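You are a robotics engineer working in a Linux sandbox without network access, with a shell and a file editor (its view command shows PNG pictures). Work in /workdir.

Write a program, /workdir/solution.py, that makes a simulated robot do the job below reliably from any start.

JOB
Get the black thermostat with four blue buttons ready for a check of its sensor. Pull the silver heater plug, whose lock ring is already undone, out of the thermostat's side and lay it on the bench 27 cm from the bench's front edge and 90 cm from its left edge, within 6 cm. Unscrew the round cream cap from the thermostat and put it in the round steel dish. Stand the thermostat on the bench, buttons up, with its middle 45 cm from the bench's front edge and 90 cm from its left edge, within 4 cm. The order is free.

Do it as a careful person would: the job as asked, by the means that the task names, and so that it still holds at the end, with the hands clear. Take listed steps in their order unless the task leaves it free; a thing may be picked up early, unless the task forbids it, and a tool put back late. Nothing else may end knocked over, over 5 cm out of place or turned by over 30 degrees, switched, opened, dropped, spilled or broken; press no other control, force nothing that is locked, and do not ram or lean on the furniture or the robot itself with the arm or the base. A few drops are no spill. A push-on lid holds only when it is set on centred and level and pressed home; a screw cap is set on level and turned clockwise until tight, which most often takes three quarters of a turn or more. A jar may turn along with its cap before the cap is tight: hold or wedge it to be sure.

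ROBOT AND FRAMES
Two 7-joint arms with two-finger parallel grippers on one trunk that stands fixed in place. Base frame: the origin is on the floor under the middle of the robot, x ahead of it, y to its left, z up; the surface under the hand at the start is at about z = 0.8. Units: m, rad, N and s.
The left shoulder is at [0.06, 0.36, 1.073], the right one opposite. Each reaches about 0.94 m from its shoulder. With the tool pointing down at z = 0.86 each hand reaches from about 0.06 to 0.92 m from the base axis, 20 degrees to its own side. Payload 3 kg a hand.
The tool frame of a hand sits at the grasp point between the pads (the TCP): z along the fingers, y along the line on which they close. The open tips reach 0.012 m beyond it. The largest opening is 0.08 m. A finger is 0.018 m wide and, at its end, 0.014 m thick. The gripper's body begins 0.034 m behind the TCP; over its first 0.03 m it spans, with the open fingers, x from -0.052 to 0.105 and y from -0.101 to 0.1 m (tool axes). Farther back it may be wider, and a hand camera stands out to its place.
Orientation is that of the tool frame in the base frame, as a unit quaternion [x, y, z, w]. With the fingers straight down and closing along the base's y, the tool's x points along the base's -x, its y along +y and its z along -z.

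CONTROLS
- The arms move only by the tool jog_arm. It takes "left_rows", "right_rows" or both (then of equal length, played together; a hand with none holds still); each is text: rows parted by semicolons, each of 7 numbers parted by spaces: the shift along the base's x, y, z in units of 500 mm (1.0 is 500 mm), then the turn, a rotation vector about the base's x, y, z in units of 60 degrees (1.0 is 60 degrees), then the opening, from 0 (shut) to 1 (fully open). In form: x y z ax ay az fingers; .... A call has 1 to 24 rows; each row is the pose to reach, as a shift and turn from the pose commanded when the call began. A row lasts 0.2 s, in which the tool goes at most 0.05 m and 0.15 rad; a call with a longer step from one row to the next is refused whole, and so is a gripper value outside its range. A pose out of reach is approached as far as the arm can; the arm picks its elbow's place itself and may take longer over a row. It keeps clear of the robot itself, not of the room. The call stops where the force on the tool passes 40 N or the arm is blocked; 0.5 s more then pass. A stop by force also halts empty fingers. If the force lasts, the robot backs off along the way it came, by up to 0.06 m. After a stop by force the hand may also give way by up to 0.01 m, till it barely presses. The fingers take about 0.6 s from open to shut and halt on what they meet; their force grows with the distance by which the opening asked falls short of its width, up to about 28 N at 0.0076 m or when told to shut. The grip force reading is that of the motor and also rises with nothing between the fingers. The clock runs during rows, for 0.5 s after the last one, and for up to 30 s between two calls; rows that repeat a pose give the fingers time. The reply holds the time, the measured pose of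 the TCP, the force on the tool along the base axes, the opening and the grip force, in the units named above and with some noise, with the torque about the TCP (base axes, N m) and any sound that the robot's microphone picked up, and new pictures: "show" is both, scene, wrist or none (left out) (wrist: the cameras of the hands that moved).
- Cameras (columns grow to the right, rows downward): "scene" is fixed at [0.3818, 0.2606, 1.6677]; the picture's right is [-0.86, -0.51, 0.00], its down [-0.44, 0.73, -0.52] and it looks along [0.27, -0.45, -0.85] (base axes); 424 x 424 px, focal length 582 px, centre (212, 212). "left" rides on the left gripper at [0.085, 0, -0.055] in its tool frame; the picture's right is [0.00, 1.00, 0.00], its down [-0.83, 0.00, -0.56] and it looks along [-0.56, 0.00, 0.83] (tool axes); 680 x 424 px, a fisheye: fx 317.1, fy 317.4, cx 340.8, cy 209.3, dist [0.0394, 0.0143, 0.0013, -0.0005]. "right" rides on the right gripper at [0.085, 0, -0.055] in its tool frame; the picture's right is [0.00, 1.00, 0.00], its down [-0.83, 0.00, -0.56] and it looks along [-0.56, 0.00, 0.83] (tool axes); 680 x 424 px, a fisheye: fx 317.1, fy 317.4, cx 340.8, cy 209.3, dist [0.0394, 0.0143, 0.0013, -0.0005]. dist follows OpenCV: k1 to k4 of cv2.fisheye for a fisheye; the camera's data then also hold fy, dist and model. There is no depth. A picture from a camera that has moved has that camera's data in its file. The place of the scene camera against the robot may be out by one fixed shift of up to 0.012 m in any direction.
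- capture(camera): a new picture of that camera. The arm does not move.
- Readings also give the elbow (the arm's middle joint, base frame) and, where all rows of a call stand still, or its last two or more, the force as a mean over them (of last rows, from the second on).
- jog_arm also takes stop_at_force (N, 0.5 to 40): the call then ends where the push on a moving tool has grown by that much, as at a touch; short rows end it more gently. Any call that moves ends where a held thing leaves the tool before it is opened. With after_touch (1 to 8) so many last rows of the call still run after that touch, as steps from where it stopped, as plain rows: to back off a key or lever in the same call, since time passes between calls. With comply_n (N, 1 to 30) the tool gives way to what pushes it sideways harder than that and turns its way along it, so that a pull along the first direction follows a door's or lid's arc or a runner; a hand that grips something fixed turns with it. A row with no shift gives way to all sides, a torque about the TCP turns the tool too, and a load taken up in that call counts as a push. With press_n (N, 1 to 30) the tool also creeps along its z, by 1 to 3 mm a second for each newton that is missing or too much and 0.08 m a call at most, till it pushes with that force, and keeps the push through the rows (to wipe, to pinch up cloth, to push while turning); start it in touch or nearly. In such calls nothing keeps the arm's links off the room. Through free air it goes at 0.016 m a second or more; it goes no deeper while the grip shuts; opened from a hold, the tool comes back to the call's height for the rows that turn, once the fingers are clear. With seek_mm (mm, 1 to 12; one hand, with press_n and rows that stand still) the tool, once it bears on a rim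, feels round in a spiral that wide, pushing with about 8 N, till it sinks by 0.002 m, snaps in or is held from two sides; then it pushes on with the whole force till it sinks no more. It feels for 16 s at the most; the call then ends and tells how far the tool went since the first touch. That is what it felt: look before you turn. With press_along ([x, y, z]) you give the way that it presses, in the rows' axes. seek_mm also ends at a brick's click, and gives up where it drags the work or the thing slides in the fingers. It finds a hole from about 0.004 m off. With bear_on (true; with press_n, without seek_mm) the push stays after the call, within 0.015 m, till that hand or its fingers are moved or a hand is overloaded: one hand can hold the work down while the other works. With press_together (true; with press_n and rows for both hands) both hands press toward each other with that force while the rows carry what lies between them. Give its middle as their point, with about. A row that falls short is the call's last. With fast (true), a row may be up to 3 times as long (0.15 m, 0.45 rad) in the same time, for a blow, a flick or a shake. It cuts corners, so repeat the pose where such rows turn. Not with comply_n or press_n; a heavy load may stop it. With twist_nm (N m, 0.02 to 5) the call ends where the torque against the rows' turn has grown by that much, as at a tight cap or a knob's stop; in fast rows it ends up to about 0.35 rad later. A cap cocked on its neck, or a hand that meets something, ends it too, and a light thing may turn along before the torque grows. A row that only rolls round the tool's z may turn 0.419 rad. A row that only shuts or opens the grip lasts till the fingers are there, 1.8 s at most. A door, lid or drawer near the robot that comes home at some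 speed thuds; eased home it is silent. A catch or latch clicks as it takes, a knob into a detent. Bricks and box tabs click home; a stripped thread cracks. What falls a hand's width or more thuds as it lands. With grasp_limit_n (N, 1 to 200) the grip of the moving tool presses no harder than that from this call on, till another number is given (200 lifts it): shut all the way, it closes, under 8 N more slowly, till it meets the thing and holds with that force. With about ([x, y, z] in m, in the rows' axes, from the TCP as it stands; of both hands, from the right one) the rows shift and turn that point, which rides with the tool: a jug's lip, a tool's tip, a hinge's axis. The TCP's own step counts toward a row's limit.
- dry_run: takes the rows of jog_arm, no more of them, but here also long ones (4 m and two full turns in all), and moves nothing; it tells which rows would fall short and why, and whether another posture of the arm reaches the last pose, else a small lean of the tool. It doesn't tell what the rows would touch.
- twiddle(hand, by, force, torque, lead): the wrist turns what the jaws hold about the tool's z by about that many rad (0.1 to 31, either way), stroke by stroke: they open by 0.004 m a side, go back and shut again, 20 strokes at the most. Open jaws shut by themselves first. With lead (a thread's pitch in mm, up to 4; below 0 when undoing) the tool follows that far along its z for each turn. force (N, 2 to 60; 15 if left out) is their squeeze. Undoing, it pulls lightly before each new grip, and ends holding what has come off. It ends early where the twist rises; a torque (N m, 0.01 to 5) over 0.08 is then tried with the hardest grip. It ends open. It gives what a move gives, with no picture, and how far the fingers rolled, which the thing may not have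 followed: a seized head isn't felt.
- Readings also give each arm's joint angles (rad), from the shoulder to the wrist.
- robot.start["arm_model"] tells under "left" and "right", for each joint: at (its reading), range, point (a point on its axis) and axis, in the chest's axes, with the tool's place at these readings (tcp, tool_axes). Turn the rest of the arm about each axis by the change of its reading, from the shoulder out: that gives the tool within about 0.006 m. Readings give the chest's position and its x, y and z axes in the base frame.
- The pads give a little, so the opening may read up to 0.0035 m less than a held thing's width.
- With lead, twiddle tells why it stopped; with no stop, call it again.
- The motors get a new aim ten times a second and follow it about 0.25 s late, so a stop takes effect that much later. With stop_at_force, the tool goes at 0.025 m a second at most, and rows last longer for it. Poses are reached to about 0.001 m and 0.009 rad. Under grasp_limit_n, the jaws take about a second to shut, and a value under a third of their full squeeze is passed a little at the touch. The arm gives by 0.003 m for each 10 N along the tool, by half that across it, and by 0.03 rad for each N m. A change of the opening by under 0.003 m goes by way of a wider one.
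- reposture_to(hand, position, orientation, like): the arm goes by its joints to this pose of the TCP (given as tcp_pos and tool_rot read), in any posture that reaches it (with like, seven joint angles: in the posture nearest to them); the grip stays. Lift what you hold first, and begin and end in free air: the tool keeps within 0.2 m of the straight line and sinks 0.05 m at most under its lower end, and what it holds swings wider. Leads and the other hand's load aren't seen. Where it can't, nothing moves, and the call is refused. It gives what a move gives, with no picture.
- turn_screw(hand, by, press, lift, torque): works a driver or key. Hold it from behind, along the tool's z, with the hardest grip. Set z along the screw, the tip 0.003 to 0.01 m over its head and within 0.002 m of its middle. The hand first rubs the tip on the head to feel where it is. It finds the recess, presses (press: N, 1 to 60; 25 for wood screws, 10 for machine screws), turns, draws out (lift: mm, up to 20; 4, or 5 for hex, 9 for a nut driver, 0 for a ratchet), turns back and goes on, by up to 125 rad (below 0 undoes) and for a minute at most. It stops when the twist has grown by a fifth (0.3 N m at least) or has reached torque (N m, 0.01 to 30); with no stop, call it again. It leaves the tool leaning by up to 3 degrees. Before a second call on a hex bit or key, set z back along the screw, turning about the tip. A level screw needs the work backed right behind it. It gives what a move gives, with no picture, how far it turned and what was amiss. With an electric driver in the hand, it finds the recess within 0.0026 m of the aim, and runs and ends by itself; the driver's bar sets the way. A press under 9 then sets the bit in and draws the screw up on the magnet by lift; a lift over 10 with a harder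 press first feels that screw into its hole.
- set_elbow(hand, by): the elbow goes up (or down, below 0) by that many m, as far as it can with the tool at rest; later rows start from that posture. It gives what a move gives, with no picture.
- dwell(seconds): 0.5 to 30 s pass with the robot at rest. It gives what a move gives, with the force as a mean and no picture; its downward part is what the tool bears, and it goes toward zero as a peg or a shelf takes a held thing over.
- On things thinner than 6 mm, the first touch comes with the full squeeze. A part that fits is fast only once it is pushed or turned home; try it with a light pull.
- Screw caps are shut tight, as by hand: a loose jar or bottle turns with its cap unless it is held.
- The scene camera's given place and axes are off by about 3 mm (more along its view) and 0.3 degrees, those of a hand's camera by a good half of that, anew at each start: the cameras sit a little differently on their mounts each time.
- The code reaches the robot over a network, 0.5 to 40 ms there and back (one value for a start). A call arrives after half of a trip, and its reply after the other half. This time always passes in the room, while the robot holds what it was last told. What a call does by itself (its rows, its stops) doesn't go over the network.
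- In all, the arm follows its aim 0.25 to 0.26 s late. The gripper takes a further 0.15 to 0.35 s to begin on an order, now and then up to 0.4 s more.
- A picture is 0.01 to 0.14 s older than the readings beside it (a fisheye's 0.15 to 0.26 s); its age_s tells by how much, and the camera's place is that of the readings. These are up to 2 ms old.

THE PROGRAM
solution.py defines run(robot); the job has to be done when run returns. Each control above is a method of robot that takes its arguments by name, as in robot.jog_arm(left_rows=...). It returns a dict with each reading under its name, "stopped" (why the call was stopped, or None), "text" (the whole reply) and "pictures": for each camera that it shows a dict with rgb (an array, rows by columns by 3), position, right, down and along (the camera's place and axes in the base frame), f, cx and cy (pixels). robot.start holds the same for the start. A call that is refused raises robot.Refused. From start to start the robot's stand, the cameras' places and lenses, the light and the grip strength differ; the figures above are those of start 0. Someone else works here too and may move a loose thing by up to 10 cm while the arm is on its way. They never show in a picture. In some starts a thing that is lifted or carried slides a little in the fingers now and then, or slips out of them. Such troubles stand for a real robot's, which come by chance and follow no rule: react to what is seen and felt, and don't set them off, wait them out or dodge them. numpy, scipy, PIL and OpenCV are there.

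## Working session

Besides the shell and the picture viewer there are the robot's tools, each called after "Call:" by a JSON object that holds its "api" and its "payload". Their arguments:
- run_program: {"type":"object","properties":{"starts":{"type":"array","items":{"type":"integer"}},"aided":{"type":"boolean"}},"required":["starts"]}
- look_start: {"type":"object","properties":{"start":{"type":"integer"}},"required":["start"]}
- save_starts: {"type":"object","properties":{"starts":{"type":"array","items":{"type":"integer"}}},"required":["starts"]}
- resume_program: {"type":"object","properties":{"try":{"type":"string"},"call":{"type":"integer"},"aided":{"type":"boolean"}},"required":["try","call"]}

Start 0 reads:
time: 0.0
left_tcp_pos: [0.5043, 0.2817, 1.1007]
left_tool_rot: [0.0, 1.0, 0.0, 0.0]
left_force: [0.0, -0.5, -0.1]
left_moment: [-0.01, -0.01, 0.03]
left_opening: 0.0799
left_grasp_force: 0.0
left_joint angles: [0.059, -0.316, 0.106, 2.33, 0.037, 1.126, 0.145]
left_elbow: [0.0385, 0.3536, 1.3997]
right_tcp_pos: [0.6344, -0.1928, 1.137]
right_tool_rot: [0.0, 1.0, 0.0, 0.0]
right_force: [-0.7, 0.8, 0.1]
right_moment: [0.01, 0.01, 0.0]
right_opening: 0.0799
right_grasp_force: 0.0
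right_joint angles: [0.199, 0.119, 0.089, 1.749, -0.01, 1.274, 0.291]
right_elbow: [0.1718, -0.3311, 1.3773]
chest position: [-0.0001, 0.0, 1.0729]
chest axes: [[1.0, -0.0002, 0.0], [0.0002, 1.0, 0.0], [0.0, 0.0, 1.0]]
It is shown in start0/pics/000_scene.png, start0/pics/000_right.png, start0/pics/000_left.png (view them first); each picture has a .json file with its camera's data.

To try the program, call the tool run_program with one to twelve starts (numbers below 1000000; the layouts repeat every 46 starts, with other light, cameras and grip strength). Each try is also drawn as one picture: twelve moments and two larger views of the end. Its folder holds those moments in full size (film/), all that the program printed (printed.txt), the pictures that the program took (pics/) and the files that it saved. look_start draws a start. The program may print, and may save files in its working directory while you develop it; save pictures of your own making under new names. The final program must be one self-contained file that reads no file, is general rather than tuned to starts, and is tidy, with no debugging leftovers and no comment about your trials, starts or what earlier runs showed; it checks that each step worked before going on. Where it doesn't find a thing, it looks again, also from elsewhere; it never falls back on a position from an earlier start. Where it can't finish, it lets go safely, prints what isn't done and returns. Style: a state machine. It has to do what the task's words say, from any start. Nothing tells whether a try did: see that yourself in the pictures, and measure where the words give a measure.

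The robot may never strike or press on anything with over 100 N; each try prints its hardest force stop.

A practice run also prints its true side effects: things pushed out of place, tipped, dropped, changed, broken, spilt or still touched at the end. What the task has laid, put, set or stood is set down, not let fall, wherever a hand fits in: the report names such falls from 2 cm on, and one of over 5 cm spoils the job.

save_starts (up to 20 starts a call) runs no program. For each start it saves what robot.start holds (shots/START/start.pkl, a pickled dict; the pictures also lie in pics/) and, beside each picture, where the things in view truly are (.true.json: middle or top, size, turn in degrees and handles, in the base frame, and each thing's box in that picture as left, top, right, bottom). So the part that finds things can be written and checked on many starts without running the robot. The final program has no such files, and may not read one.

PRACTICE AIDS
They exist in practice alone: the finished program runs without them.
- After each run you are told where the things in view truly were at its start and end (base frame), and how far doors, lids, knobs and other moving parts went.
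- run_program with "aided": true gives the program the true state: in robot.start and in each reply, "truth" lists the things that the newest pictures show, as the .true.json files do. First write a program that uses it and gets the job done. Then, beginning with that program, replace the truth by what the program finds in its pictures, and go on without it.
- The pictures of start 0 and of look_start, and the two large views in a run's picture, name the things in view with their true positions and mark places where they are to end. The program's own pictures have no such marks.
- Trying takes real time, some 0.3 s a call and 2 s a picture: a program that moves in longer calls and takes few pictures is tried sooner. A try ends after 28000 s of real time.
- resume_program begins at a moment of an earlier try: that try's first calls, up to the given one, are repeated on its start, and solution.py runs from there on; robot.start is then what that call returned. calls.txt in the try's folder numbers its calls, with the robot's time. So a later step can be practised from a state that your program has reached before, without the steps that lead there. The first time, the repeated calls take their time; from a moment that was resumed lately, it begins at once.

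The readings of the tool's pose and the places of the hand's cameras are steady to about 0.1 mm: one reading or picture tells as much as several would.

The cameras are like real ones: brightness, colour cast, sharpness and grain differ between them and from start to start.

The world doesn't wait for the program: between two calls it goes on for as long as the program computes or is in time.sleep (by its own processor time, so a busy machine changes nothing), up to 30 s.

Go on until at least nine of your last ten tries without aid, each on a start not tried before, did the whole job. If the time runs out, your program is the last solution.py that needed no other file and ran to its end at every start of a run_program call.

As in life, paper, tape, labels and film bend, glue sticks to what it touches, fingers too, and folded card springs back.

```bash
cd /workdir; ls -laR . | head -50; cat start0/pics/*.json; nproc; free -g; python3 -c "import cv2, scipy, numpy; print(cv2.__version__, scipy.__version__, numpy.__version__)"; python3 --version
```

```text
.:
total 16
drwxr-xr-x  4 agent agent 4096 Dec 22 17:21 .
drwxr-xr-x 22 root  root  4096 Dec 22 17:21 ..
drwxr-xr-x  2 agent agent 4096 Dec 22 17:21 pics
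drwxr-xr-x  3 agent agent 4096 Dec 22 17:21 start0

./pics:
total 8
drwxr-xr-x 2 agent agent 4096 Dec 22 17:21 .
drwxr-xr-x 4 agent agent 4096 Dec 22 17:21 ..

./start0:
total 12
drwxr-xr-x 3 agent agent 4096 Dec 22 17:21 .
drwxr-xr-x 4 agent agent 4096 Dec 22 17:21 ..
drwxr-xr-x 2 agent agent 4096 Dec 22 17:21 pics

./start0/pics:
total 972
drwxr-xr-x 2 agent agent   4096 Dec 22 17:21 .
drwxr-xr-x 3 agent agent   4096 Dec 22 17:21 ..
-rw-r--r-- 1 agent agent    272 Jan  1  1970 000_left.json
-rw-r--r-- 1 agent agent 342638 Jan  1  1970 000_left.png
-rw-r--r-- 1 agent agent    271 Jan  1  1970 000_right.json
-rw-r--r-- 1 agent agent 380520 Jan  1  1970 000_right.png
-rw-r--r-- 1 agent agent    198 Jan  1  1970 000_scene.json
-rw-r--r-- 1 agent agent 246310 Jan  1  1970 000_scene.png
{"position": [0.4194, 0.2815, 1.1548], "right": [-0.0001, 1.0, 0.0014], "down": [0.8269, -0.0006, 0.5624], "along": [0.5624, 0.0012, -0.8269], "f": 317.1, "cx": 340.8, "cy": 209.3, "fy": 317.4, "dist": [0.0394, 0.0143, 0.0013, -0.0005], "model": "fisheye", "age_s": 0.191}{"position": [0.5493, -0.1931, 1.1919], "right": [-0.0001, 1.0, 0.0017], "down": [0.827, -0.0009, 0.5622], "along": [0.5622, 0.0015, -0.827], "f": 317.1, "cx": 340.8, "cy": 209.3, "fy": 317.4, "dist": [0.0394, 0.0143, 0.0013, -0.0005], "model": "fisheye", "age_s": 0.247}{"position": [0.3818, 0.2606, 1.6677], "right": [-0.8585, -0.5128, 0.0], "down": [-0.4378, 0.7329, -0.5207], "along": [0.2671, -0.447, -0.8537], "f": 582.5, "cx": 212.0, "cy": 212.0, "age_s": 0.103}2
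               total        used        free      shared  buff/cache   available
Mem:               3           0           3           0           0           3
Swap:              0           0           0
4.12.0 1.16.1 2.3.5
Python 3.13.15
```

View /workdir/start0/pics/000_scene.png

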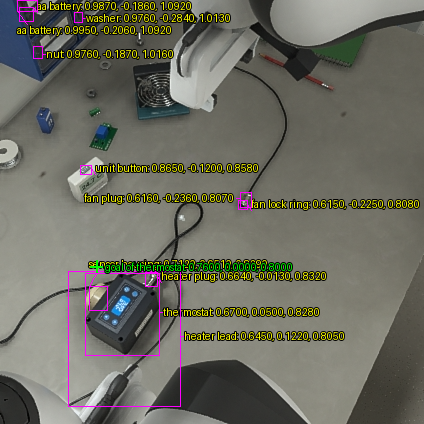

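View /workdir/start0/pics/000_right.png

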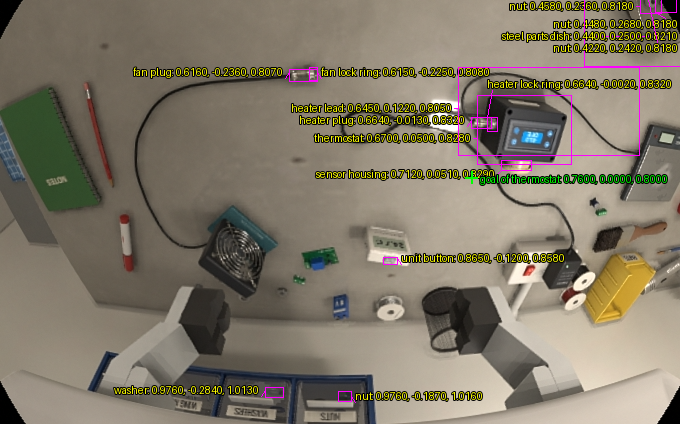

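View /workdir/start0/pics/000_left.png

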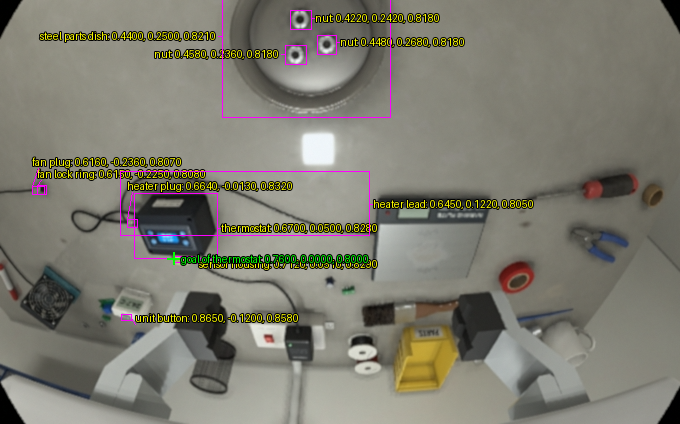

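Call:
{"api": "save_starts", "payload": {"starts": [0,1,2,3,4,5,6,7,8,9,10,11,12,13,14,15,16,17,18,19]}}

```text
shots/0: start.pkl, pics/000_scene.true.json, pics/000_right.true.json, pics/000_left.true.json
shots/1: start.pkl, pics/000_scene.true.json, pics/000_right.true.json, pics/000_left.true.json
shots/2: start.pkl, pics/000_scene.true.json, pics/000_right.true.json, pics/000_left.true.json
shots/3: start.pkl, pics/000_scene.true.json, pics/000_right.true.json, pics/000_left.true.json
shots/4: start.pkl, pics/000_scene.true.json, pics/000_right.true.json, pics/000_left.true.json
shots/5: start.pkl, pics/000_scene.true.json, pics/000_right.true.json, pics/000_left.true.json
shots/6: start.pkl, pics/000_scene.true.json, pics/000_right.true.json, pics/000_left.true.json
shots/7: start.pkl, pics/000_scene.true.json, pics/000_right.true.json, pics/000_left.true.json
shots/8: start.pkl, pics/000_scene.true.json, pics/000_right.true.json, pics/000_left.true.json
shots/9: start.pkl, pics/000_scene.true.json, pics/000_right.true.json, pics/000_left.true.json
shots/10: start.pkl, pics/000_scene.true.json, pics/000_right.true.json, pics/000_left.true.json
shots/11: start.pkl, pics/000_scene.true.json, pics/000_right.true.json, pics/000_left.true.json
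shots/12: start.pkl, pics/000_scene.true.json, pics/000_right.true.json, pics/000_left.true.json
shots/13: start.pkl, pics/000_scene.true.json, pics/000_right.true.json, pics/000_left.true.json
shots/14: start.pkl, pics/000_scene.true.json, pics/000_right.true.json, pics/000_left.true.json
shots/15: start.pkl, pics/000_scene.true.json, pics/000_right.true.json, pics/000_left.true.json
shots/16: start.pkl, pics/000_scene.true.json, pics/000_right.true.json, pics/000_left.true.json
shots/17: start.pkl, pics/000_scene.true.json, pics/000_right.true.json, pics/000_left.true.json
shots/18: start.pkl, pics/000_scene.true.json, pics/000_right.true.json, pics/000_left.true.json
shots/19: start.pkl, pics/000_scene.true.json, pics/000_right.true.json, pics/000_left.true.json
```

```bash
cd /workdir; ls shots/0 shots/0/pics; cat shots/0/pics/000_right.true.json; echo; python3 -c "
import pickle
d=pickle.load(open('shots/0/start.pkl','rb'))
for k,v in d.items():
    if k=='pictures':
        for c,p in v.items(): print(c,{a:(b if a!='rgb' else b.shape) for a,b in p.items()})
    else: print(k,repr(v))
"
```

```text
shots/0:
pics
start.pkl

shots/0/pics:
000_left.json
000_left.png
000_left.true.json
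000_right.json
000_right.png
000_right.true.json
000_scene.json
000_scene.png
000_scene.true.json
{"time_s": 0.0, "things": [{"name": "heater plug", "centre": [0.664, -0.013, 0.832], "size": [0.013, 0.014, 0.029], "yaw": 104.0, "tilt": 90, "foot_top_z": [0.826, 0.839], "box": [471, 117, 491, 128]}, {"name": "sensor housing", "centre": [0.712, 0.051, 0.829], "moves": "slides", "axis": [1.0, 0.0, 0.0], "now": 0.0, "shut_open": [0.0, 0.0], "box": [501, 160, 531, 170]}, {"name": "thermostat", "centre": [0.67, 0.05, 0.828], "size": [0.094, 0.069, 0.057], "yaw": -90.0, "tilt": 0, "foot_top_z": [0.8, 0.857], "box": [477, 95, 571, 164]}, {"name": "nut", "centre": [0.448, 0.268, 0.818], "size": [0.019, 0.016, 0.008], "yaw": -70.0, "tilt": 0, "foot_top_z": [0.814, 0.822], "box": [655, -12, 676, 12]}, {"name": "nut", "centre": [0.458, 0.236, 0.818], "size": [0.019, 0.016, 0.008], "yaw": -40.0, "tilt": 0, "foot_top_z": [0.814, 0.822], "box": [640, -11, 661, 13]}, {"name": "steel parts dish", "centre": [0.44, 0.25, 0.821], "size": [0.15, 0.146, 0.042], "yaw": -90.0, "tilt": 0, "foot_top_z": [0.8, 0.842], "box": [584, -103, 712, 66]}, {"name": "nut", "centre": [0.422, 0.242, 0.818], "size": [0.019, 0.016, 0.008], "yaw": -90.0, "tilt": 0, "foot_top_z": [0.814, 0.822], "box": [646, -35, 669, -10]}, {"name": "fan lock ring", "centre": [0.615, -0.225, 0.808], "handles": [[0.615, -0.225, 0.808]], "moves": "turns", "axis": [0.09, -0.99, -0.08], "pivot": [0.615, -0.22, 0.808], "now": 360.0, "shut_open": [0.0, 360.0], "box": [309, 67, 317, 80]}, {"name": "fan plug", "centre": [0.616, -0.236, 0.807], "size": [0.013, 0.014, 0.029], "yaw": 11.0, "tilt": 95, "foot_top_z": [0.796, 0.818], "box": [289, 69, 317, 81]}, {"name": "aa battery", "centre": [0.987, -0.186, 1.092], "size": [0.05, 0.014, 0.015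], "yaw": 0.0, "tilt": 13, "foot_top_z": [1.083, 1.1]}, {"name": "heater lock ring", "centre": [0.664, -0.002, 0.832], "handles": [[0.664, -0.002, 0.832]], "moves": "turns", "axis": [0.0, -1.0, 0.0], "pivot": [0.664, 0.003, 0.832], "now": 360.0, "shut_open": [0.0, 360.0], "box": [487, 117, 497, 131]}, {"name": "nut", "centre": [0.976, -0.187, 1.016], "size": [0.019, 0.016, 0.008], "yaw": -7.0, "tilt": 0, "foot_top_z": [1.012, 1.02], "box": [338, 391, 351, 401]}, {"name": "aa battery", "centre": [0.995, -0.206, 1.092], "size": [0.05, 0.014, 0.015], "yaw": 0.0, "tilt": 13, "foot_top_z": [1.083, 1.1]}, {"name": "heater lead", "centre": [0.645, 0.122, 0.805], "corners": [[0.695, 0.324, 0.808], [0.695, 0.324, 0.808], [0.622, -0.03, 0.808], [0.659, -0.036, 0.831]], "top_z": 0.832, "box": [458, 67, 639, 155]}, {"name": "unit button", "centre": [0.865, -0.12, 0.858], "handles": [[0.865, -0.12, 0.861]], "moves": "slides", "axis": [0.0, 0.0, -1.0], "now": -0.0, "shut_open": [0.0, 0.002], "box": [383, 257, 397, 264]}, {"name": "washer", "centre": [0.976, -0.284, 1.013], "size": [0.024, 0.024, 0.003], "yaw": -7.0, "tilt": 0, "foot_top_z": [1.012, 1.014], "box": [265, 387, 283, 397]}]}
stopped None
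text 'time: 0.0\nleft_tcp_pos: [0.5043, 0.2817, 1.1007]\nleft_tool_rot: [0.0, 1.0, 0.0, 0.0]\nleft_force: [0.0, -0.5, -0.1]\nleft_moment: [-0.01, -0.01, 0.03]\nleft_opening: 0.0799\nleft_grasp_force: 0.0\nleft_joint angles: [0.059, -0.316, 0.106, 2.33, 0.037, 1.126, 0.145]\nleft_elbow: [0.0385, 0.3536, 1.3997]\nright_tcp_pos: [0.6344, -0.1928, 1.137]\nright_tool_rot: [0.0, 1.0, 0.0, 0.0]\nright_force: [-0.7, 0.8, 0.1]\nright_moment: [0.01, 0.01, 0.0]\nright_opening: 0.0799\nright_grasp_force: 0.0\nright_joint angles: [0.199, 0.119, 0.089, 1.749, -0.01, 1.274, 0.291]\nright_elbow: [0.1718, -0.3311, 1.3773]\nchest position: [-0.0001, 0.0, 1.0729]\nchest axes: [[1.0, -0.0002, 0.0], [0.0002, 1.0, 0.0], [0.0, 0.0, 1.0]]'
time 0.0
left_tcp_pos [0.5043, 0.2817, 1.1007]
left_tool_rot [0.0, 1.0, 0.0, 0.0]
left_force [0.0, -0.5, -0.1]
left_moment [-0.01, -0.01, 0.03]
left_opening 0.0799
left_grasp_force 0.0
left_joint angles [0.059, -0.316, 0.106, 2.33, 0.037, 1.126, 0.145]
left_elbow [0.0385, 0.3536, 1.3997]
right_tcp_pos [0.6344, -0.1928, 1.137]
right_tool_rot [0.0, 1.0, 0.0, 0.0]
right_force [-0.7, 0.8, 0.1]
right_moment [0.01, 0.01, 0.0]
right_opening 0.0799
right_grasp_force 0.0
right_joint angles [0.199, 0.119, 0.089, 1.749, -0.01, 1.274, 0.291]
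right_elbow [0.1718, -0.3311, 1.3773]
chest position [-0.0001, 0.0, 1.0729]
chest axes [[1.0, -0.0002, 0.0], [0.0002, 1.0, 0.0], [0.0, 0.0, 1.0]]
scene {'position': array([0.3818, 0.2606, 1.6677]), 'right': array([-0.8585, -0.5128,  0.    ]), 'down': array([-0.4378,  0.7329, -0.5207]), 'along': array([ 0.2671, -0.447 , -0.8537]), 'f': 582.5, 'cx': 212.0, 'cy': 212.0, 'age_s': 0.103, 'rgb': (424, 424, 3)}
right {'position': array([ 0.5493, -0.1931,  1.1919]), 'right': array([-1.0e-04,  1.0e+00,  1.7e-03]), 'down': array([ 0.827 , -0.0009,  0.5622]), 'along': array([ 0.5622,  0.0015, -0.827 ]), 'f': 317.1, 'cx': 340.8, 'cy': 209.3, 'fy': 317.4, 'dist': array([ 0.0394,  0.0143,  0.0013, -0.0005]), 'model': 'fisheye', 'age_s': 0.247, 'rgb': (424, 680, 3)}
left {'position': array([0.4194, 0.2815, 1.1548]), 'right': array([-1.0e-04,  1.0e+00,  1.4e-03]), 'down': array([ 8.269e-01, -6.000e-04,  5.624e-01]), 'along': array([ 0.5624,  0.0012, -0.8269]), 'f': 317.1, 'cx': 340.8, 'cy': 209.3, 'fy': 317.4, 'dist': array([ 0.0394,  0.0143,  0.0013, -0.0005]), 'model': 'fisheye', 'age_s': 0.191, 'rgb': (424, 680, 3)}
arm_model {'left': {'at': [0.05969, -0.31521, 0.10577, 2.33054, 0.0363, 1.12504, 0.14451], 'range': [[-2.86234, 2.86234], [-1.72788, 1.72788], [-2.86234, 2.86234], [0.10472, 3.03687], [-2.86234, 2.86234], [-0.57596, 3.12414], [-3.64774, 2.07694]], 'point': [[0.06, 0.36, 0.0], [0.06, 0.36, 0.0], [-0.0378, 0.3658, 0.3004], [0.0395, 0.3525, 0.3259], [0.4171, 0.2945, 0.2347], [0.4171, 0.2945, 0.2347], [0.5042, 0.2818, 0.1277]], 'axis': [[0.0, 0.0, -1.0], [0.0597, 0.9982, 0.0], [0.3095, -0.0185, -0.9507], [0.1595, 0.9867, 0.0327], [-0.8928, 0.13, 0.4312], [0.1441, 0.9896, 0.0], [0.0, 0.0, 1.0]], 'slides': [False, False, False, False, False, False, False], 'tcp': [0.5042, 0.2818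, 0.0277], 'tool_axes': [[-1.0, 0.0002, 0.0], [0.0002, 1.0, 0.0], [0.0, 0.0, -1.0]]}, 'right': {'at': [0.19827, 0.11798, 0.08988, 1.74969, -0.011, 1.27461, 0.29095], 'range': [[-2.86234, 2.86234], [-1.72788, 1.72788], [-2.86234, 2.86234], [0.10472, 3.03687], [-2.86234, 2.86234], [-0.57596, 3.12414], [-3.64774, 2.07694]], 'point': [[0.06, -0.36, 0.0], [0.06, -0.36, 0.0], [0.0965, -0.3527, 0.3138], [0.175, -0.3293, 0.3041], [0.5502, -0.218, 0.2709], [0.5502, -0.218, 0.2709], [0.6345, -0.1928, 0.1639]], 'axis': [[0.0, 0.0, 1.0], [-0.197, 0.9804, 0.0], [0.1154, 0.0232, 0.9931], [-0.2835, 0.9589, 0.0106], [0.9163, 0.2741, -0.292], [-0.2866, 0.958, 0.0], [-0.0001, 0.0, -1.0]], 'slides': [False, False, False, False, False, False, False], 'tcp': [0.6345, -0.1928, 0.0639], 'tool_axes': [[-1.0, 0.0003, 0.0001], [0.0003, 1.0, 0.0], [-0.0001, 0.0, -1.0]]}}
```

Call:
{"api": "save_starts", "payload": {"starts": [20,21,22,23,24,25,26,27,28,29,30,31,32,33]}}

```text
shots/20: start.pkl, pics/000_scene.true.json, pics/000_right.true.json, pics/000_left.true.json
shots/21: start.pkl, pics/000_scene.true.json, pics/000_right.true.json, pics/000_left.true.json
shots/22: start.pkl, pics/000_scene.true.json, pics/000_right.true.json, pics/000_left.true.json
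shots/23: start.pkl, pics/000_scene.true.json, pics/000_right.true.json, pics/000_left.true.json
shots/24: start.pkl, pics/000_scene.true.json, pics/000_right.true.json, pics/000_left.true.json
shots/25: start.pkl, pics/000_scene.true.json, pics/000_right.true.json, pics/000_left.true.json
shots/26: start.pkl, pics/000_scene.true.json, pics/000_right.true.json, pics/000_left.true.json
shots/27: start.pkl, pics/000_scene.true.json, pics/000_right.true.json, pics/000_left.true.json
shots/28: start.pkl, pics/000_scene.true.json, pics/000_right.true.json, pics/000_left.true.json
shots/29: start.pkl, pics/000_scene.true.json, pics/000_right.true.json, pics/000_left.true.json
shots/30: start.pkl, pics/000_scene.true.json, pics/000_right.true.json, pics/000_left.true.json
shots/31: start.pkl, pics/000_scene.true.json, pics/000_right.true.json, pics/000_left.true.json
shots/32: start.pkl, pics/000_scene.true.json, pics/000_right.true.json, pics/000_left.true.json
shots/33: start.pkl, pics/000_scene.true.json, pics/000_right.true.json, pics/000_left.true.json
```

```bash
cd /workdir; cat > lst.py <<'E'
import json,glob,pickle,os
for s in sorted(int(x) for x in os.listdir('shots')):
    T={}
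    vis={}
    for c in ['scene','left','right']:
        for t in json.load(open(f'shots/{s}/pics/000_{c}.true.json'))['things']:
            T.setdefault(t['name'],t); 
            if 'box' in t: vis.setdefault(t['name'],[]).append(c[0])
    d=pickle.load(open(f'shots/{s}/start.pkl','rb'))
    def f(n,keys=('centre','yaw')):
        t=T.get(n)
        return None if t is None else [t.get(k) for k in keys]+[''.join(vis.get(n,[]))]
    print(s,'TH',f('thermostat'),'PL',f('heater plug',('centre',)),'CAP',f('sensor housing',('centre','axis')),'DISH',f('steel parts dish',('centre',)),'FAN',f('fan plug',('centre',)))
    print('    L',d['left_tcp_pos'],'R',d['right_tcp_pos'],'cam',d['pictures']['scene']['position'],d['pictures']['scene']['along'], d['chest position'], set(T)-{'nut','washer','aa battery','thermostat','heater plug','sensor housing','steel parts dish','fan plug','fan lock ring','heater lock ring','heater lead'})
E
python3 lst.py
```

```text
0 TH [[0.67, 0.05, 0.828], -90.0, 'slr'] PL [[0.664, -0.013, 0.832], 'slr'] CAP [[0.712, 0.051, 0.829], [1.0, 0.0, 0.0], 'slr'] DISH [[0.44, 0.25, 0.821], 'lr'] FAN [[0.616, -0.236, 0.807], 'slr']
    L [0.5043, 0.2817, 1.1007] R [0.6344, -0.1928, 1.137] cam [0.3818 0.2606 1.6677] [ 0.2671 -0.447  -0.8537] [-0.0001, 0.0, 1.0729] {'unit button'}
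1 TH [[0.72, 0.0, 0.828], -90.0, 'slr'] PL [[0.714, -0.063, 0.832], 'slr'] CAP [[0.762, 0.001, 0.829], [1.0, 0.0, 0.0], 'slr'] DISH [[0.49, 0.2, 0.821], 'slr'] FAN [[0.666, -0.286, 0.807], 'slr']
    L [0.4821, 0.2313, 1.1156] R [0.5633, -0.2557, 1.0944] cam [0.5086 0.1252 1.7044] [ 0.143  -0.2692 -0.9524] [-0.0002, -0.0001, 1.0729] {'sensor cap', 'warming plate', 'unit button', 'supply lead', 'fan lead'}
2 TH [[0.72, 0.1, 0.828], -90.0, 'slr'] PL [[0.714, 0.037, 0.832], 'slr'] CAP [[0.762, 0.101, 0.829], [1.0, 0.0, 0.0], 'slr'] DISH [[0.49, 0.3, 0.821], 'slr'] FAN [[0.666, -0.186, 0.807], 'slr']
    L [0.5548, 0.3248, 1.0982] R [0.6538, -0.1756, 1.111] cam [0.5047 0.0617 1.7041] [ 0.1523  0.0128 -0.9882] [-0.0001, -0.0001, 1.0731] {'unit button', 'warming plate', 'fan rotor'}
3 TH [[0.77, 0.05, 0.828], -90.0, 'slr'] PL [[0.764, -0.013, 0.832], 'slr'] CAP [[0.812, 0.051, 0.829], [1.0, 0.0, 0.0], 'sr'] DISH [[0.54, 0.25, 0.821], 'slr'] FAN [[0.716, -0.236, 0.807], 'slr']
    L [0.5083, 0.2794, 1.05] R [0.6544, -0.2222, 1.0349] cam [0.7988 0.0446 1.7007] [-0.2054 -0.0626 -0.9767] [-0.0001, 0.0001, 1.0728] {'sensor cap', 'unit button', 'supply lead', 'fan lead', 'fan rotor'}
4 TH [[0.72, 0.05, 0.828], -90.0, 'slr'] PL [[0.714, -0.013, 0.832], 'slr'] CAP [[0.762, 0.051, 0.829], [1.0, 0.0, 0.0], 'slr'] DISH [[0.49, 0.25, 0.821], 'slr'] FAN [[0.666, -0.236, 0.807], 'slr']
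    L [0.5739, 0.231, 1.1404] R [0.5125, -0.218, 1.0484] cam [0.4922 0.0599 1.688 ] [ 0.185  -0.0854 -0.979 ] [-0.0, -0.0, 1.0729] {'sensor cap', 'capacitor', 'warming plate', 'supply lead', 'fan lead'}
5 TH [[0.67, 0.05, 0.828], -90.0, 'slr'] PL [[0.664, -0.013, 0.832], 'slr'] CAP [[0.712, 0.051, 0.829], [1.0, 0.0, 0.0], 'slr'] DISH [[0.44, 0.25, 0.821], 'slr'] FAN [[0.616, -0.236, 0.807], 'slr']
    L [0.5413, 0.2437, 1.0615] R [0.516, -0.2072, 1.1298] cam [0.4393 0.0818 1.6825] [ 0.1884 -0.1319 -0.9732] [-0.0001, -0.0001, 1.0731] {'terminal block', 'sensor cap', 'capacitor', 'warming plate', 'supply lead'}
6 TH [[0.72, 0.0, 0.828], -90.0, 'slr'] PL [[0.714, -0.063, 0.832], 'slr'] CAP [[0.762, 0.001, 0.829], [1.0, 0.0, 0.0], 'slr'] DISH [[0.49, 0.2, 0.821], 'slr'] FAN [[0.666, -0.286, 0.807], 'slr']
    L [0.5209, 0.152, 1.1018] R [0.5517, -0.246, 1.0844] cam [0.589  0.0866 1.679 ] [ 0.0277 -0.1796 -0.9834] [0.0001, -0.0, 1.0729] {'sensor cap', 'warming plate', 'unit button', 'supply lead', 'fan lead'}
7 TH [[0.72, 0.1, 0.828], -90.0, 'slr'] PL [[0.714, 0.037, 0.832], 'slr'] CAP [[0.762, 0.101, 0.829], [1.0, 0.0, 0.0], 'slr'] DISH [[0.49, 0.3, 0.821], 'lr'] FAN [[0.666, -0.186, 0.807], 'lr']
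    L [0.5465, 0.2333, 1.0945] R [0.5524, -0.1777, 1.0796] cam [0.4206 0.0474 1.6699] [ 0.2785  0.0348 -0.9598] [0.0001, -0.0001, 1.0731] {'sensor cap', 'capacitor', 'warming plate', 'supply lead', 'fan lead'}
8 TH [[0.77, 0.05, 0.828], -90.0, 'slr'] PL [[0.764, -0.013, 0.832], 'slr'] CAP [[0.812, 0.051, 0.829], [1.0, 0.0, 0.0], 'slr'] DISH [[0.54, 0.25, 0.821], 'slr'] FAN [[0.716, -0.236, 0.807], 'slr']
    L [0.6017, 0.2914, 1.1024] R [0.6251, -0.298, 1.0972] cam [0.9133 0.0494 1.6931] [-0.3503 -0.0527 -0.9351] [0.0, -0.0001, 1.0731] {'work bench', 'capacitor', 'warming plate', 'fan lead', 'fan rotor'}
9 TH [[0.72, 0.05, 0.828], -90.0, 'slr'] PL [[0.714, -0.013, 0.832], 'slr'] CAP [[0.762, 0.051, 0.829], [1.0, 0.0, 0.0], 'slr'] DISH [[0.49, 0.25, 0.821], 'slr'] FAN [[0.666, -0.236, 0.807], 'slr']
    L [0.5114, 0.2906, 1.0852] R [0.5693, -0.2167, 1.1145] cam [ 0.5823 -0.1938  1.672 ] [ 0.0433  0.3324 -0.9422] [-0.0, -0.0, 1.0731] {'sensor cap', 'capacitor', 'warming plate', 'supply lead', 'fan lead'}
10 TH [[0.67, 0.05, 0.828], -90.0, 'slr'] PL [[0.664, -0.013, 0.832], 'slr'] CAP [[0.712, 0.051, 0.829], [1.0, 0.0, 0.0], 'slr'] DISH [[0.44, 0.25, 0.821], 'slr'] FAN [[0.616, -0.236, 0.807], 'slr']
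    L [0.5858, 0.3264, 1.0916] R [0.6025, -0.1897, 1.0356] cam [0.4157 0.091  1.6942] [ 0.2184 -0.1402 -0.9657] [-0.0, 0.0001, 1.0731] {'room thermometer', 'sensor cap', 'warming plate', 'unit button', 'supply lead', 'power button'}
11 TH [[0.72, 0.0, 0.828], -90.0, 'slr'] PL [[0.714, -0.063, 0.832], 'slr'] CAP [[0.762, 0.001, 0.829], [1.0, 0.0, 0.0], 'slr'] DISH [[0.49, 0.2, 0.821], 'slr'] FAN [[0.666, -0.286, 0.807], 'lr']
    L [0.6268, 0.2725, 1.0646] R [0.6147, -0.262, 1.0977] cam [ 0.5744 -0.0865  1.7087] [ 0.0589  0.0733 -0.9956] [0.0001, 0.0001, 1.0732] {'terminal block', 'sensor cap', 'capacitor', 'warming plate', 'supply lead'}
12 TH [[0.72, 0.1, 0.828], -90.0, 'slr'] PL [[0.714, 0.037, 0.832], 'slr'] CAP [[0.762, 0.101, 0.829], [1.0, 0.0, 0.0], 'sr'] DISH [[0.49, 0.3, 0.821], 'slr'] FAN [[0.666, -0.186, 0.807], 'slr']
    L [0.4733, 0.3219, 1.039] R [0.5147, -0.1126, 1.0925] cam [0.6199 0.333  1.6588] [-0.0074 -0.3668 -0.9303] [0.0002, 0.0, 1.0732] {'supply lead', 'capacitor', 'warming plate', 'sensor cap'}
13 TH [[0.77, 0.05, 0.828], -90.0, 'slr'] PL [[0.764, -0.013, 0.832], 'sr'] CAP [[0.812, 0.051, 0.829], [1.0, 0.0, 0.0], 'sl'] DISH [[0.54, 0.25, 0.821], 'slr'] FAN [[0.716, -0.236, 0.807], 'slr']
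    L [0.4898, 0.1683, 1.0721] R [0.5322, -0.1552, 1.0847] cam [0.7136 0.1898 1.6642] [-0.0601 -0.2528 -0.9657] [-0.0001, 0.0, 1.073] {'supply lead', 'sensor cap'}
14 TH [[0.72, 0.05, 0.828], -90.0, 'slr'] PL [[0.714, -0.013, 0.832], 'slr'] CAP [[0.762, 0.051, 0.829], [1.0, 0.0, 0.0], 'slr'] DISH [[0.49, 0.25, 0.821], 'slr'] FAN [[0.666, -0.236, 0.807], 'slr']
    L [0.587, 0.2062, 1.1328] R [0.6218, -0.2373, 1.1326] cam [0.4243 0.0173 1.6705] [ 0.2758  0.015  -0.9611] [0.0001, -0.0, 1.073] {'sensor cap', 'warming plate', 'unit button', 'fan lead', 'fan rotor'}
15 TH [[0.67, 0.05, 0.828], -90.0, 'slr'] PL [[0.664, -0.013, 0.832], 'slr'] CAP [[0.712, 0.051, 0.829], [1.0, 0.0, 0.0], 'slr'] DISH [[0.44, 0.25, 0.821], 'slr'] FAN [[0.616, -0.236, 0.807], 'slr']
    L [0.4784, 0.2644, 1.0968] R [0.6154, -0.1893, 1.1335] cam [ 0.7186 -0.1651  1.6526] [-0.2211  0.2516 -0.9422] [0.0001, -0.0, 1.0731] {'unit button', 'supply lead', 'warming plate'}
16 TH [[0.72, 0.0, 0.828], -90.0, 'slr'] PL [[0.714, -0.063, 0.832], 'slr'] CAP [[0.762, 0.001, 0.829], [1.0, 0.0, 0.0], 'slr'] DISH [[0.49, 0.2, 0.821], 'slr'] FAN [[0.666, -0.286, 0.807], 'slr']
    L [0.5368, 0.1736, 1.0811] R [0.5645, -0.3153, 1.0525] cam [ 0.4961 -0.0034  1.683 ] [ 0.179  -0.0384 -0.9831] [-0.0001, -0.0001, 1.0732] {'sensor cap', 'warming plate', 'supply lead', 'fan lead', 'fan rotor'}
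17 TH [[0.72, 0.1, 0.828], -90.0, 'slr'] PL [[0.714, 0.037, 0.832], 'slr'] CAP [[0.762, 0.101, 0.829], [1.0, 0.0, 0.0], 'sr'] DISH [[0.49, 0.3, 0.821], 'slr'] FAN [[0.666, -0.186, 0.807], 'slr']
    L [0.4996, 0.3363, 1.0431] R [0.6467, -0.2374, 1.1256] cam [ 0.6724 -0.0051  1.7415] [-0.0824  0.0728 -0.9939] [-0.0, -0.0, 1.0731] {'warming plate', 'wing nut', 'fan lead', 'fan rotor', 'cooling fan'}
18 TH [[0.77, 0.05, 0.828], -90.0, 'slr'] PL [[0.764, -0.013, 0.832], 'sr'] CAP [[0.812, 0.051, 0.829], [1.0, 0.0, 0.0], 's'] DISH [[0.54, 0.25, 0.821], 'slr'] FAN [[0.716, -0.236, 0.807], 'lr']
    L [0.4749, 0.2077, 1.0602] R [0.5566, -0.1699, 1.0779] cam [ 0.8592 -0.1474  1.6384] [-0.3214  0.2667 -0.9086] [-0.0, 0.0001, 1.0729] {'supply lead', 'sensor cap'}
19 TH [[0.72, 0.05, 0.828], -90.0, 'slr'] PL [[0.714, -0.013, 0.832], 'slr'] CAP [[0.762, 0.051, 0.829], [1.0, 0.0, 0.0], 'sl'] DISH [[0.49, 0.25, 0.821], 'slr'] FAN [[0.666, -0.236, 0.807], 'slr']
    L [0.5838, 0.2945, 1.0723] R [0.4865, -0.2065, 1.0771] cam [0.6992 0.1652 1.6946] [-0.1081 -0.228  -0.9676] [-0.0, -0.0, 1.0731] {'terminal block', 'sensor cap', 'capacitor', 'warming plate', 'supply lead'}
20 TH [[0.67, 0.05, 0.828], -90.0, 'slr'] PL [[0.664, -0.013, 0.832], 'slr'] CAP [[0.712, 0.051, 0.829], [1.0, 0.0, 0.0], 'sr'] DISH [[0.44, 0.25, 0.821], 'slr'] FAN [[0.616, -0.236, 0.807], 'slr']
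    L [0.4832, 0.2736, 1.0431] R [0.5295, -0.1686, 1.0354] cam [0.7636 0.2381 1.6365] [-0.2594 -0.3408 -0.9036] [0.0001, 0.0, 1.073] {'sensor cap', 'capacitor', 'warming plate', 'unit button', 'supply lead'}
21 TH [[0.72, 0.0, 0.828], -90.0, 'slr'] PL [[0.714, -0.063, 0.832], 'slr'] CAP [[0.762, 0.001, 0.829], [1.0, 0.0, 0.0], 'slr'] DISH [[0.49, 0.2, 0.821], 'slr'] FAN [[0.666, -0.286, 0.807], 'slr']
    L [0.6038, 0.2385, 1.0529] R [0.5032, -0.1811, 1.1392] cam [0.7675 0.123  1.6758] [-0.2362 -0.2844 -0.9291] [-0.0002, -0.0001, 1.073] {'terminal block', 'sensor cap', 'capacitor', 'warming plate', 'power adapter'}
22 TH [[0.72, 0.1, 0.828], -90.0, 'slr'] PL [[0.714, 0.037, 0.832], 'slr'] CAP [[0.762, 0.101, 0.829], [1.0, 0.0, 0.0], 'sr'] DISH [[0.49, 0.3, 0.821], 'slr'] FAN [[0.666, -0.186, 0.807], 'lr']
    L [0.4556, 0.2701, 1.0637] R [0.6366, -0.1569, 1.1324] cam [ 0.7746 -0.1035  1.6495] [-0.2788  0.2771 -0.9195] [-0.0, -0.0001, 1.0731] {'unit button', 'supply lead', 'fan rotor'}
23 TH [[0.77, 0.05, 0.828], -90.0, 'slr'] PL [[0.764, -0.013, 0.832], 'slr'] CAP [[0.812, 0.051, 0.829], [1.0, 0.0, 0.0], 'sl'] DISH [[0.54, 0.25, 0.821], 'slr'] FAN [[0.716, -0.236, 0.807], 'slr']
    L [0.6165, 0.2355, 1.0856] R [0.5045, -0.2008, 1.0909] cam [ 0.8046 -0.0336  1.6847] [-0.2061 -0.0423 -0.9776] [0.0, -0.0002, 1.0731] {'terminal block', 'sensor cap', 'capacitor', 'warming plate', 'supply lead'}
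24 TH [[0.72, 0.05, 0.828], -90.0, 'slr'] PL [[0.714, -0.013, 0.832], 'slr'] CAP [[0.762, 0.051, 0.829], [1.0, 0.0, 0.0], 'sr'] DISH [[0.49, 0.25, 0.821], 'slr'] FAN [[0.666, -0.236, 0.807], 'slr']
    L [0.5029, 0.2865, 1.0509] R [0.5519, -0.2774, 1.0386] cam [ 0.6115 -0.0501  1.7261] [-0.0014  0.0955 -0.9954] [0.0, -0.0001, 1.073] {'pencil', 'warming plate', 'fan lead', 'fan rotor', 'cooling fan'}
25 TH [[0.67, 0.05, 0.828], -90.0, 'slr'] PL [[0.664, -0.013, 0.832], 'slr'] CAP [[0.712, 0.051, 0.829], [1.0, 0.0, 0.0], 'slr'] DISH [[0.44, 0.25, 0.821], 'slr'] FAN [[0.616, -0.236, 0.807], 'slr']
    L [0.4964, 0.2593, 1.0694] R [0.5972, -0.2066, 1.0965] cam [0.4827 0.072  1.6889] [ 0.1194 -0.1255 -0.9849] [0.0001, -0.0, 1.0732] {'room thermometer', 'warming plate', 'unit button', 'supply lead', 'fan rotor'}
26 TH [[0.72, 0.0, 0.828], -90.0, 'slr'] PL [[0.714, -0.063, 0.832], 'slr'] CAP [[0.762, 0.001, 0.829], [1.0, 0.0, 0.0], 'sl'] DISH [[0.49, 0.2, 0.821], 'slr'] FAN [[0.666, -0.286, 0.807], 'slr']
    L [0.5095, 0.1399, 1.0668] R [0.4978, -0.215, 1.0534] cam [ 0.7998 -0.0615  1.6614] [-0.2711  0.1182 -0.9553] [0.0, -0.0002, 1.0731] {'supply lead', 'capacitor', 'warming plate', 'sensor cap'}
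27 TH [[0.72, 0.1, 0.828], -90.0, 'slr'] PL [[0.714, 0.037, 0.832], 'slr'] CAP [[0.762, 0.101, 0.829], [1.0, 0.0, 0.0], 'sl'] DISH [[0.49, 0.3, 0.821], 'slr'] FAN [[0.666, -0.186, 0.807], 'slr']
    L [0.5952, 0.3314, 1.0977] R [0.5118, -0.1213, 1.0449] cam [0.4069 0.0175 1.6659] [ 0.2985  0.0546 -0.9528] [0.0001, -0.0001, 1.0729] {'terminal block', 'sensor cap', 'capacitor', 'warming plate', 'supply lead'}
28 TH [[0.77, 0.05, 0.828], -90.0, 'slr'] PL [[0.764, -0.013, 0.832], 'slr'] CAP [[0.812, 0.051, 0.829], [1.0, 0.0, 0.0], 'slr'] DISH [[0.54, 0.25, 0.821], 'slr'] FAN [[0.716, -0.236, 0.807], 'slr']
    L [0.6261, 0.2845, 1.044] R [0.5293, -0.2206, 1.1415] cam [ 0.8117 -0.0627  1.7182] [-0.2054 -0.0229 -0.9784] [-0.0001, -0.0001, 1.0729] {'terminal block', 'sensor cap', 'capacitor', 'warming plate', 'supply lead'}
29 TH [[0.72, 0.05, 0.828], -90.0, 'slr'] PL [[0.714, -0.013, 0.832], 'slr'] CAP [[0.762, 0.051, 0.829], [1.0, 0.0, 0.0], 'slr'] DISH [[0.49, 0.25, 0.821], 'slr'] FAN [[0.666, -0.236, 0.807], 'slr']
    L [0.55, 0.2877, 1.0988] R [0.5241, -0.2652, 1.1235] cam [ 0.8969 -0.0255  1.6774] [-0.3898  0.0305 -0.9204] [0.0001, -0.0001, 1.0731] {'terminal block', 'work bench', 'sensor cap', 'capacitor', 'warming plate'}
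30 TH [[0.67, 0.05, 0.828], -90.0, 'slr'] PL [[0.664, -0.013, 0.832], 'slr'] CAP [[0.712, 0.051, 0.829], [1.0, 0.0, 0.0], 'slr'] DISH [[0.44, 0.25, 0.821], 'slr'] FAN [[0.616, -0.236, 0.807], 'slr']
    L [0.5711, 0.2787, 1.0787] R [0.5224, -0.1881, 1.0726] cam [0.5082 0.0093 1.6937] [ 0.0745  0.0167 -0.9971] [0.0, 0.0003, 1.0731] {'terminal block', 'sensor cap', 'capacitor', 'warming plate', 'supply lead'}
31 TH [[0.72, 0.0, 0.828], -90.0, 'slr'] PL [[0.714, -0.063, 0.832], 'slr'] CAP [[0.762, 0.001, 0.829], [1.0, 0.0, 0.0], 'sr'] DISH [[0.49, 0.2, 0.821], 'slr'] FAN [[0.666, -0.286, 0.807], 'slr']
    L [0.4816, 0.2188, 1.0761] R [0.5624, -0.2113, 1.0884] cam [ 0.4771 -0.0328  1.6863] [ 0.1958  0.006  -0.9806] [-0.0001, -0.0, 1.073] {'room thermometer', 'sensor cap', 'warming plate', 'unit button', 'supply lead'}
32 TH [[0.72, 0.1, 0.828], -90.0, 'slr'] PL [[0.714, 0.037, 0.832], 'slr'] CAP [[0.762, 0.101, 0.829], [1.0, 0.0, 0.0], 'slr'] DISH [[0.49, 0.3, 0.821], 'slr'] FAN [[0.666, -0.186, 0.807], 'slr']
    L [0.6309, 0.2923, 1.0945] R [0.6762, -0.1425, 1.0755] cam [0.7783 0.004  1.6647] [-0.246   0.0879 -0.9653] [0.0, 0.0001, 1.0729] {'room thermometer', 'sensor cap', 'warming plate', 'unit button', 'supply lead'}
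33 TH [[0.77, 0.05, 0.828], -90.0, 'slr'] PL [[0.764, -0.013, 0.832], 'sr'] CAP [[0.812, 0.051, 0.829], [1.0, 0.0, 0.0], 'slr'] DISH [[0.54, 0.25, 0.821], 'slr'] FAN [[0.716, -0.236, 0.807], 'slr']
    L [0.5861, 0.3198, 1.0492] R [0.5603, -0.1691, 1.095] cam [0.5108 0.1719 1.6861] [ 0.2134 -0.2798 -0.936 ] [-0.0001, -0.0, 1.0731] {'terminal block', 'sensor cap', 'capacitor', 'warming plate', 'supply lead'}
```

```bash
cd /workdir; mkdir -p v; cat > mont.py <<'E'
import sys,cv2,numpy as np
def mont(files,out,cols,scale=1.0):
    ims=[cv2.imread(f) for f in files]
    ims=[cv2.resize(i,None,fx=scale,fy=scale,interpolation=cv2.INTER_CUBIC if scale>1 else cv2.INTER_AREA) for i in ims]
    h=max(i.shape[0] for i in ims);w=max(i.shape[1] for i in ims)
    rows=(len(ims)+cols-1)//cols
    M=np.zeros((rows*h,cols*w,3),np.uint8)
    for k,i in enumerate(ims):
        M[k//cols*h:k//cols*h+i.shape[0],k%cols*w:k%cols*w+i.shape[1]]=i
    cv2.imwrite(out,M)
if __name__=='__main__':
    mont(sys.argv[4:],sys.argv[1],int(sys.argv[2]),float(sys.argv[3]))
E
python3 mont.py v/a.png 4 1 shots/{0,1,2,3,4,5,8,9}/pics/000_scene.png; python3 mont.py v/b.png 1 2 shots/4/pics/000_right.png
python3 - <<'E'
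import json,os
T={}
for s in range(4,34,5):
    for c in ['scene','left','right']:
        for t in json.load(open(f'/workdir/shots/{s}/pics/000_{c}.true.json'))['things']:
            t.pop('box',None)
            T.setdefault((t['name'],tuple(t['centre'])),t)
for k,t in sorted(T.items()): print(t)
E
```

```text
Traceback (most recent call last):
  File "<stdin>", line 7, in <module>
KeyError: 'centre'
```

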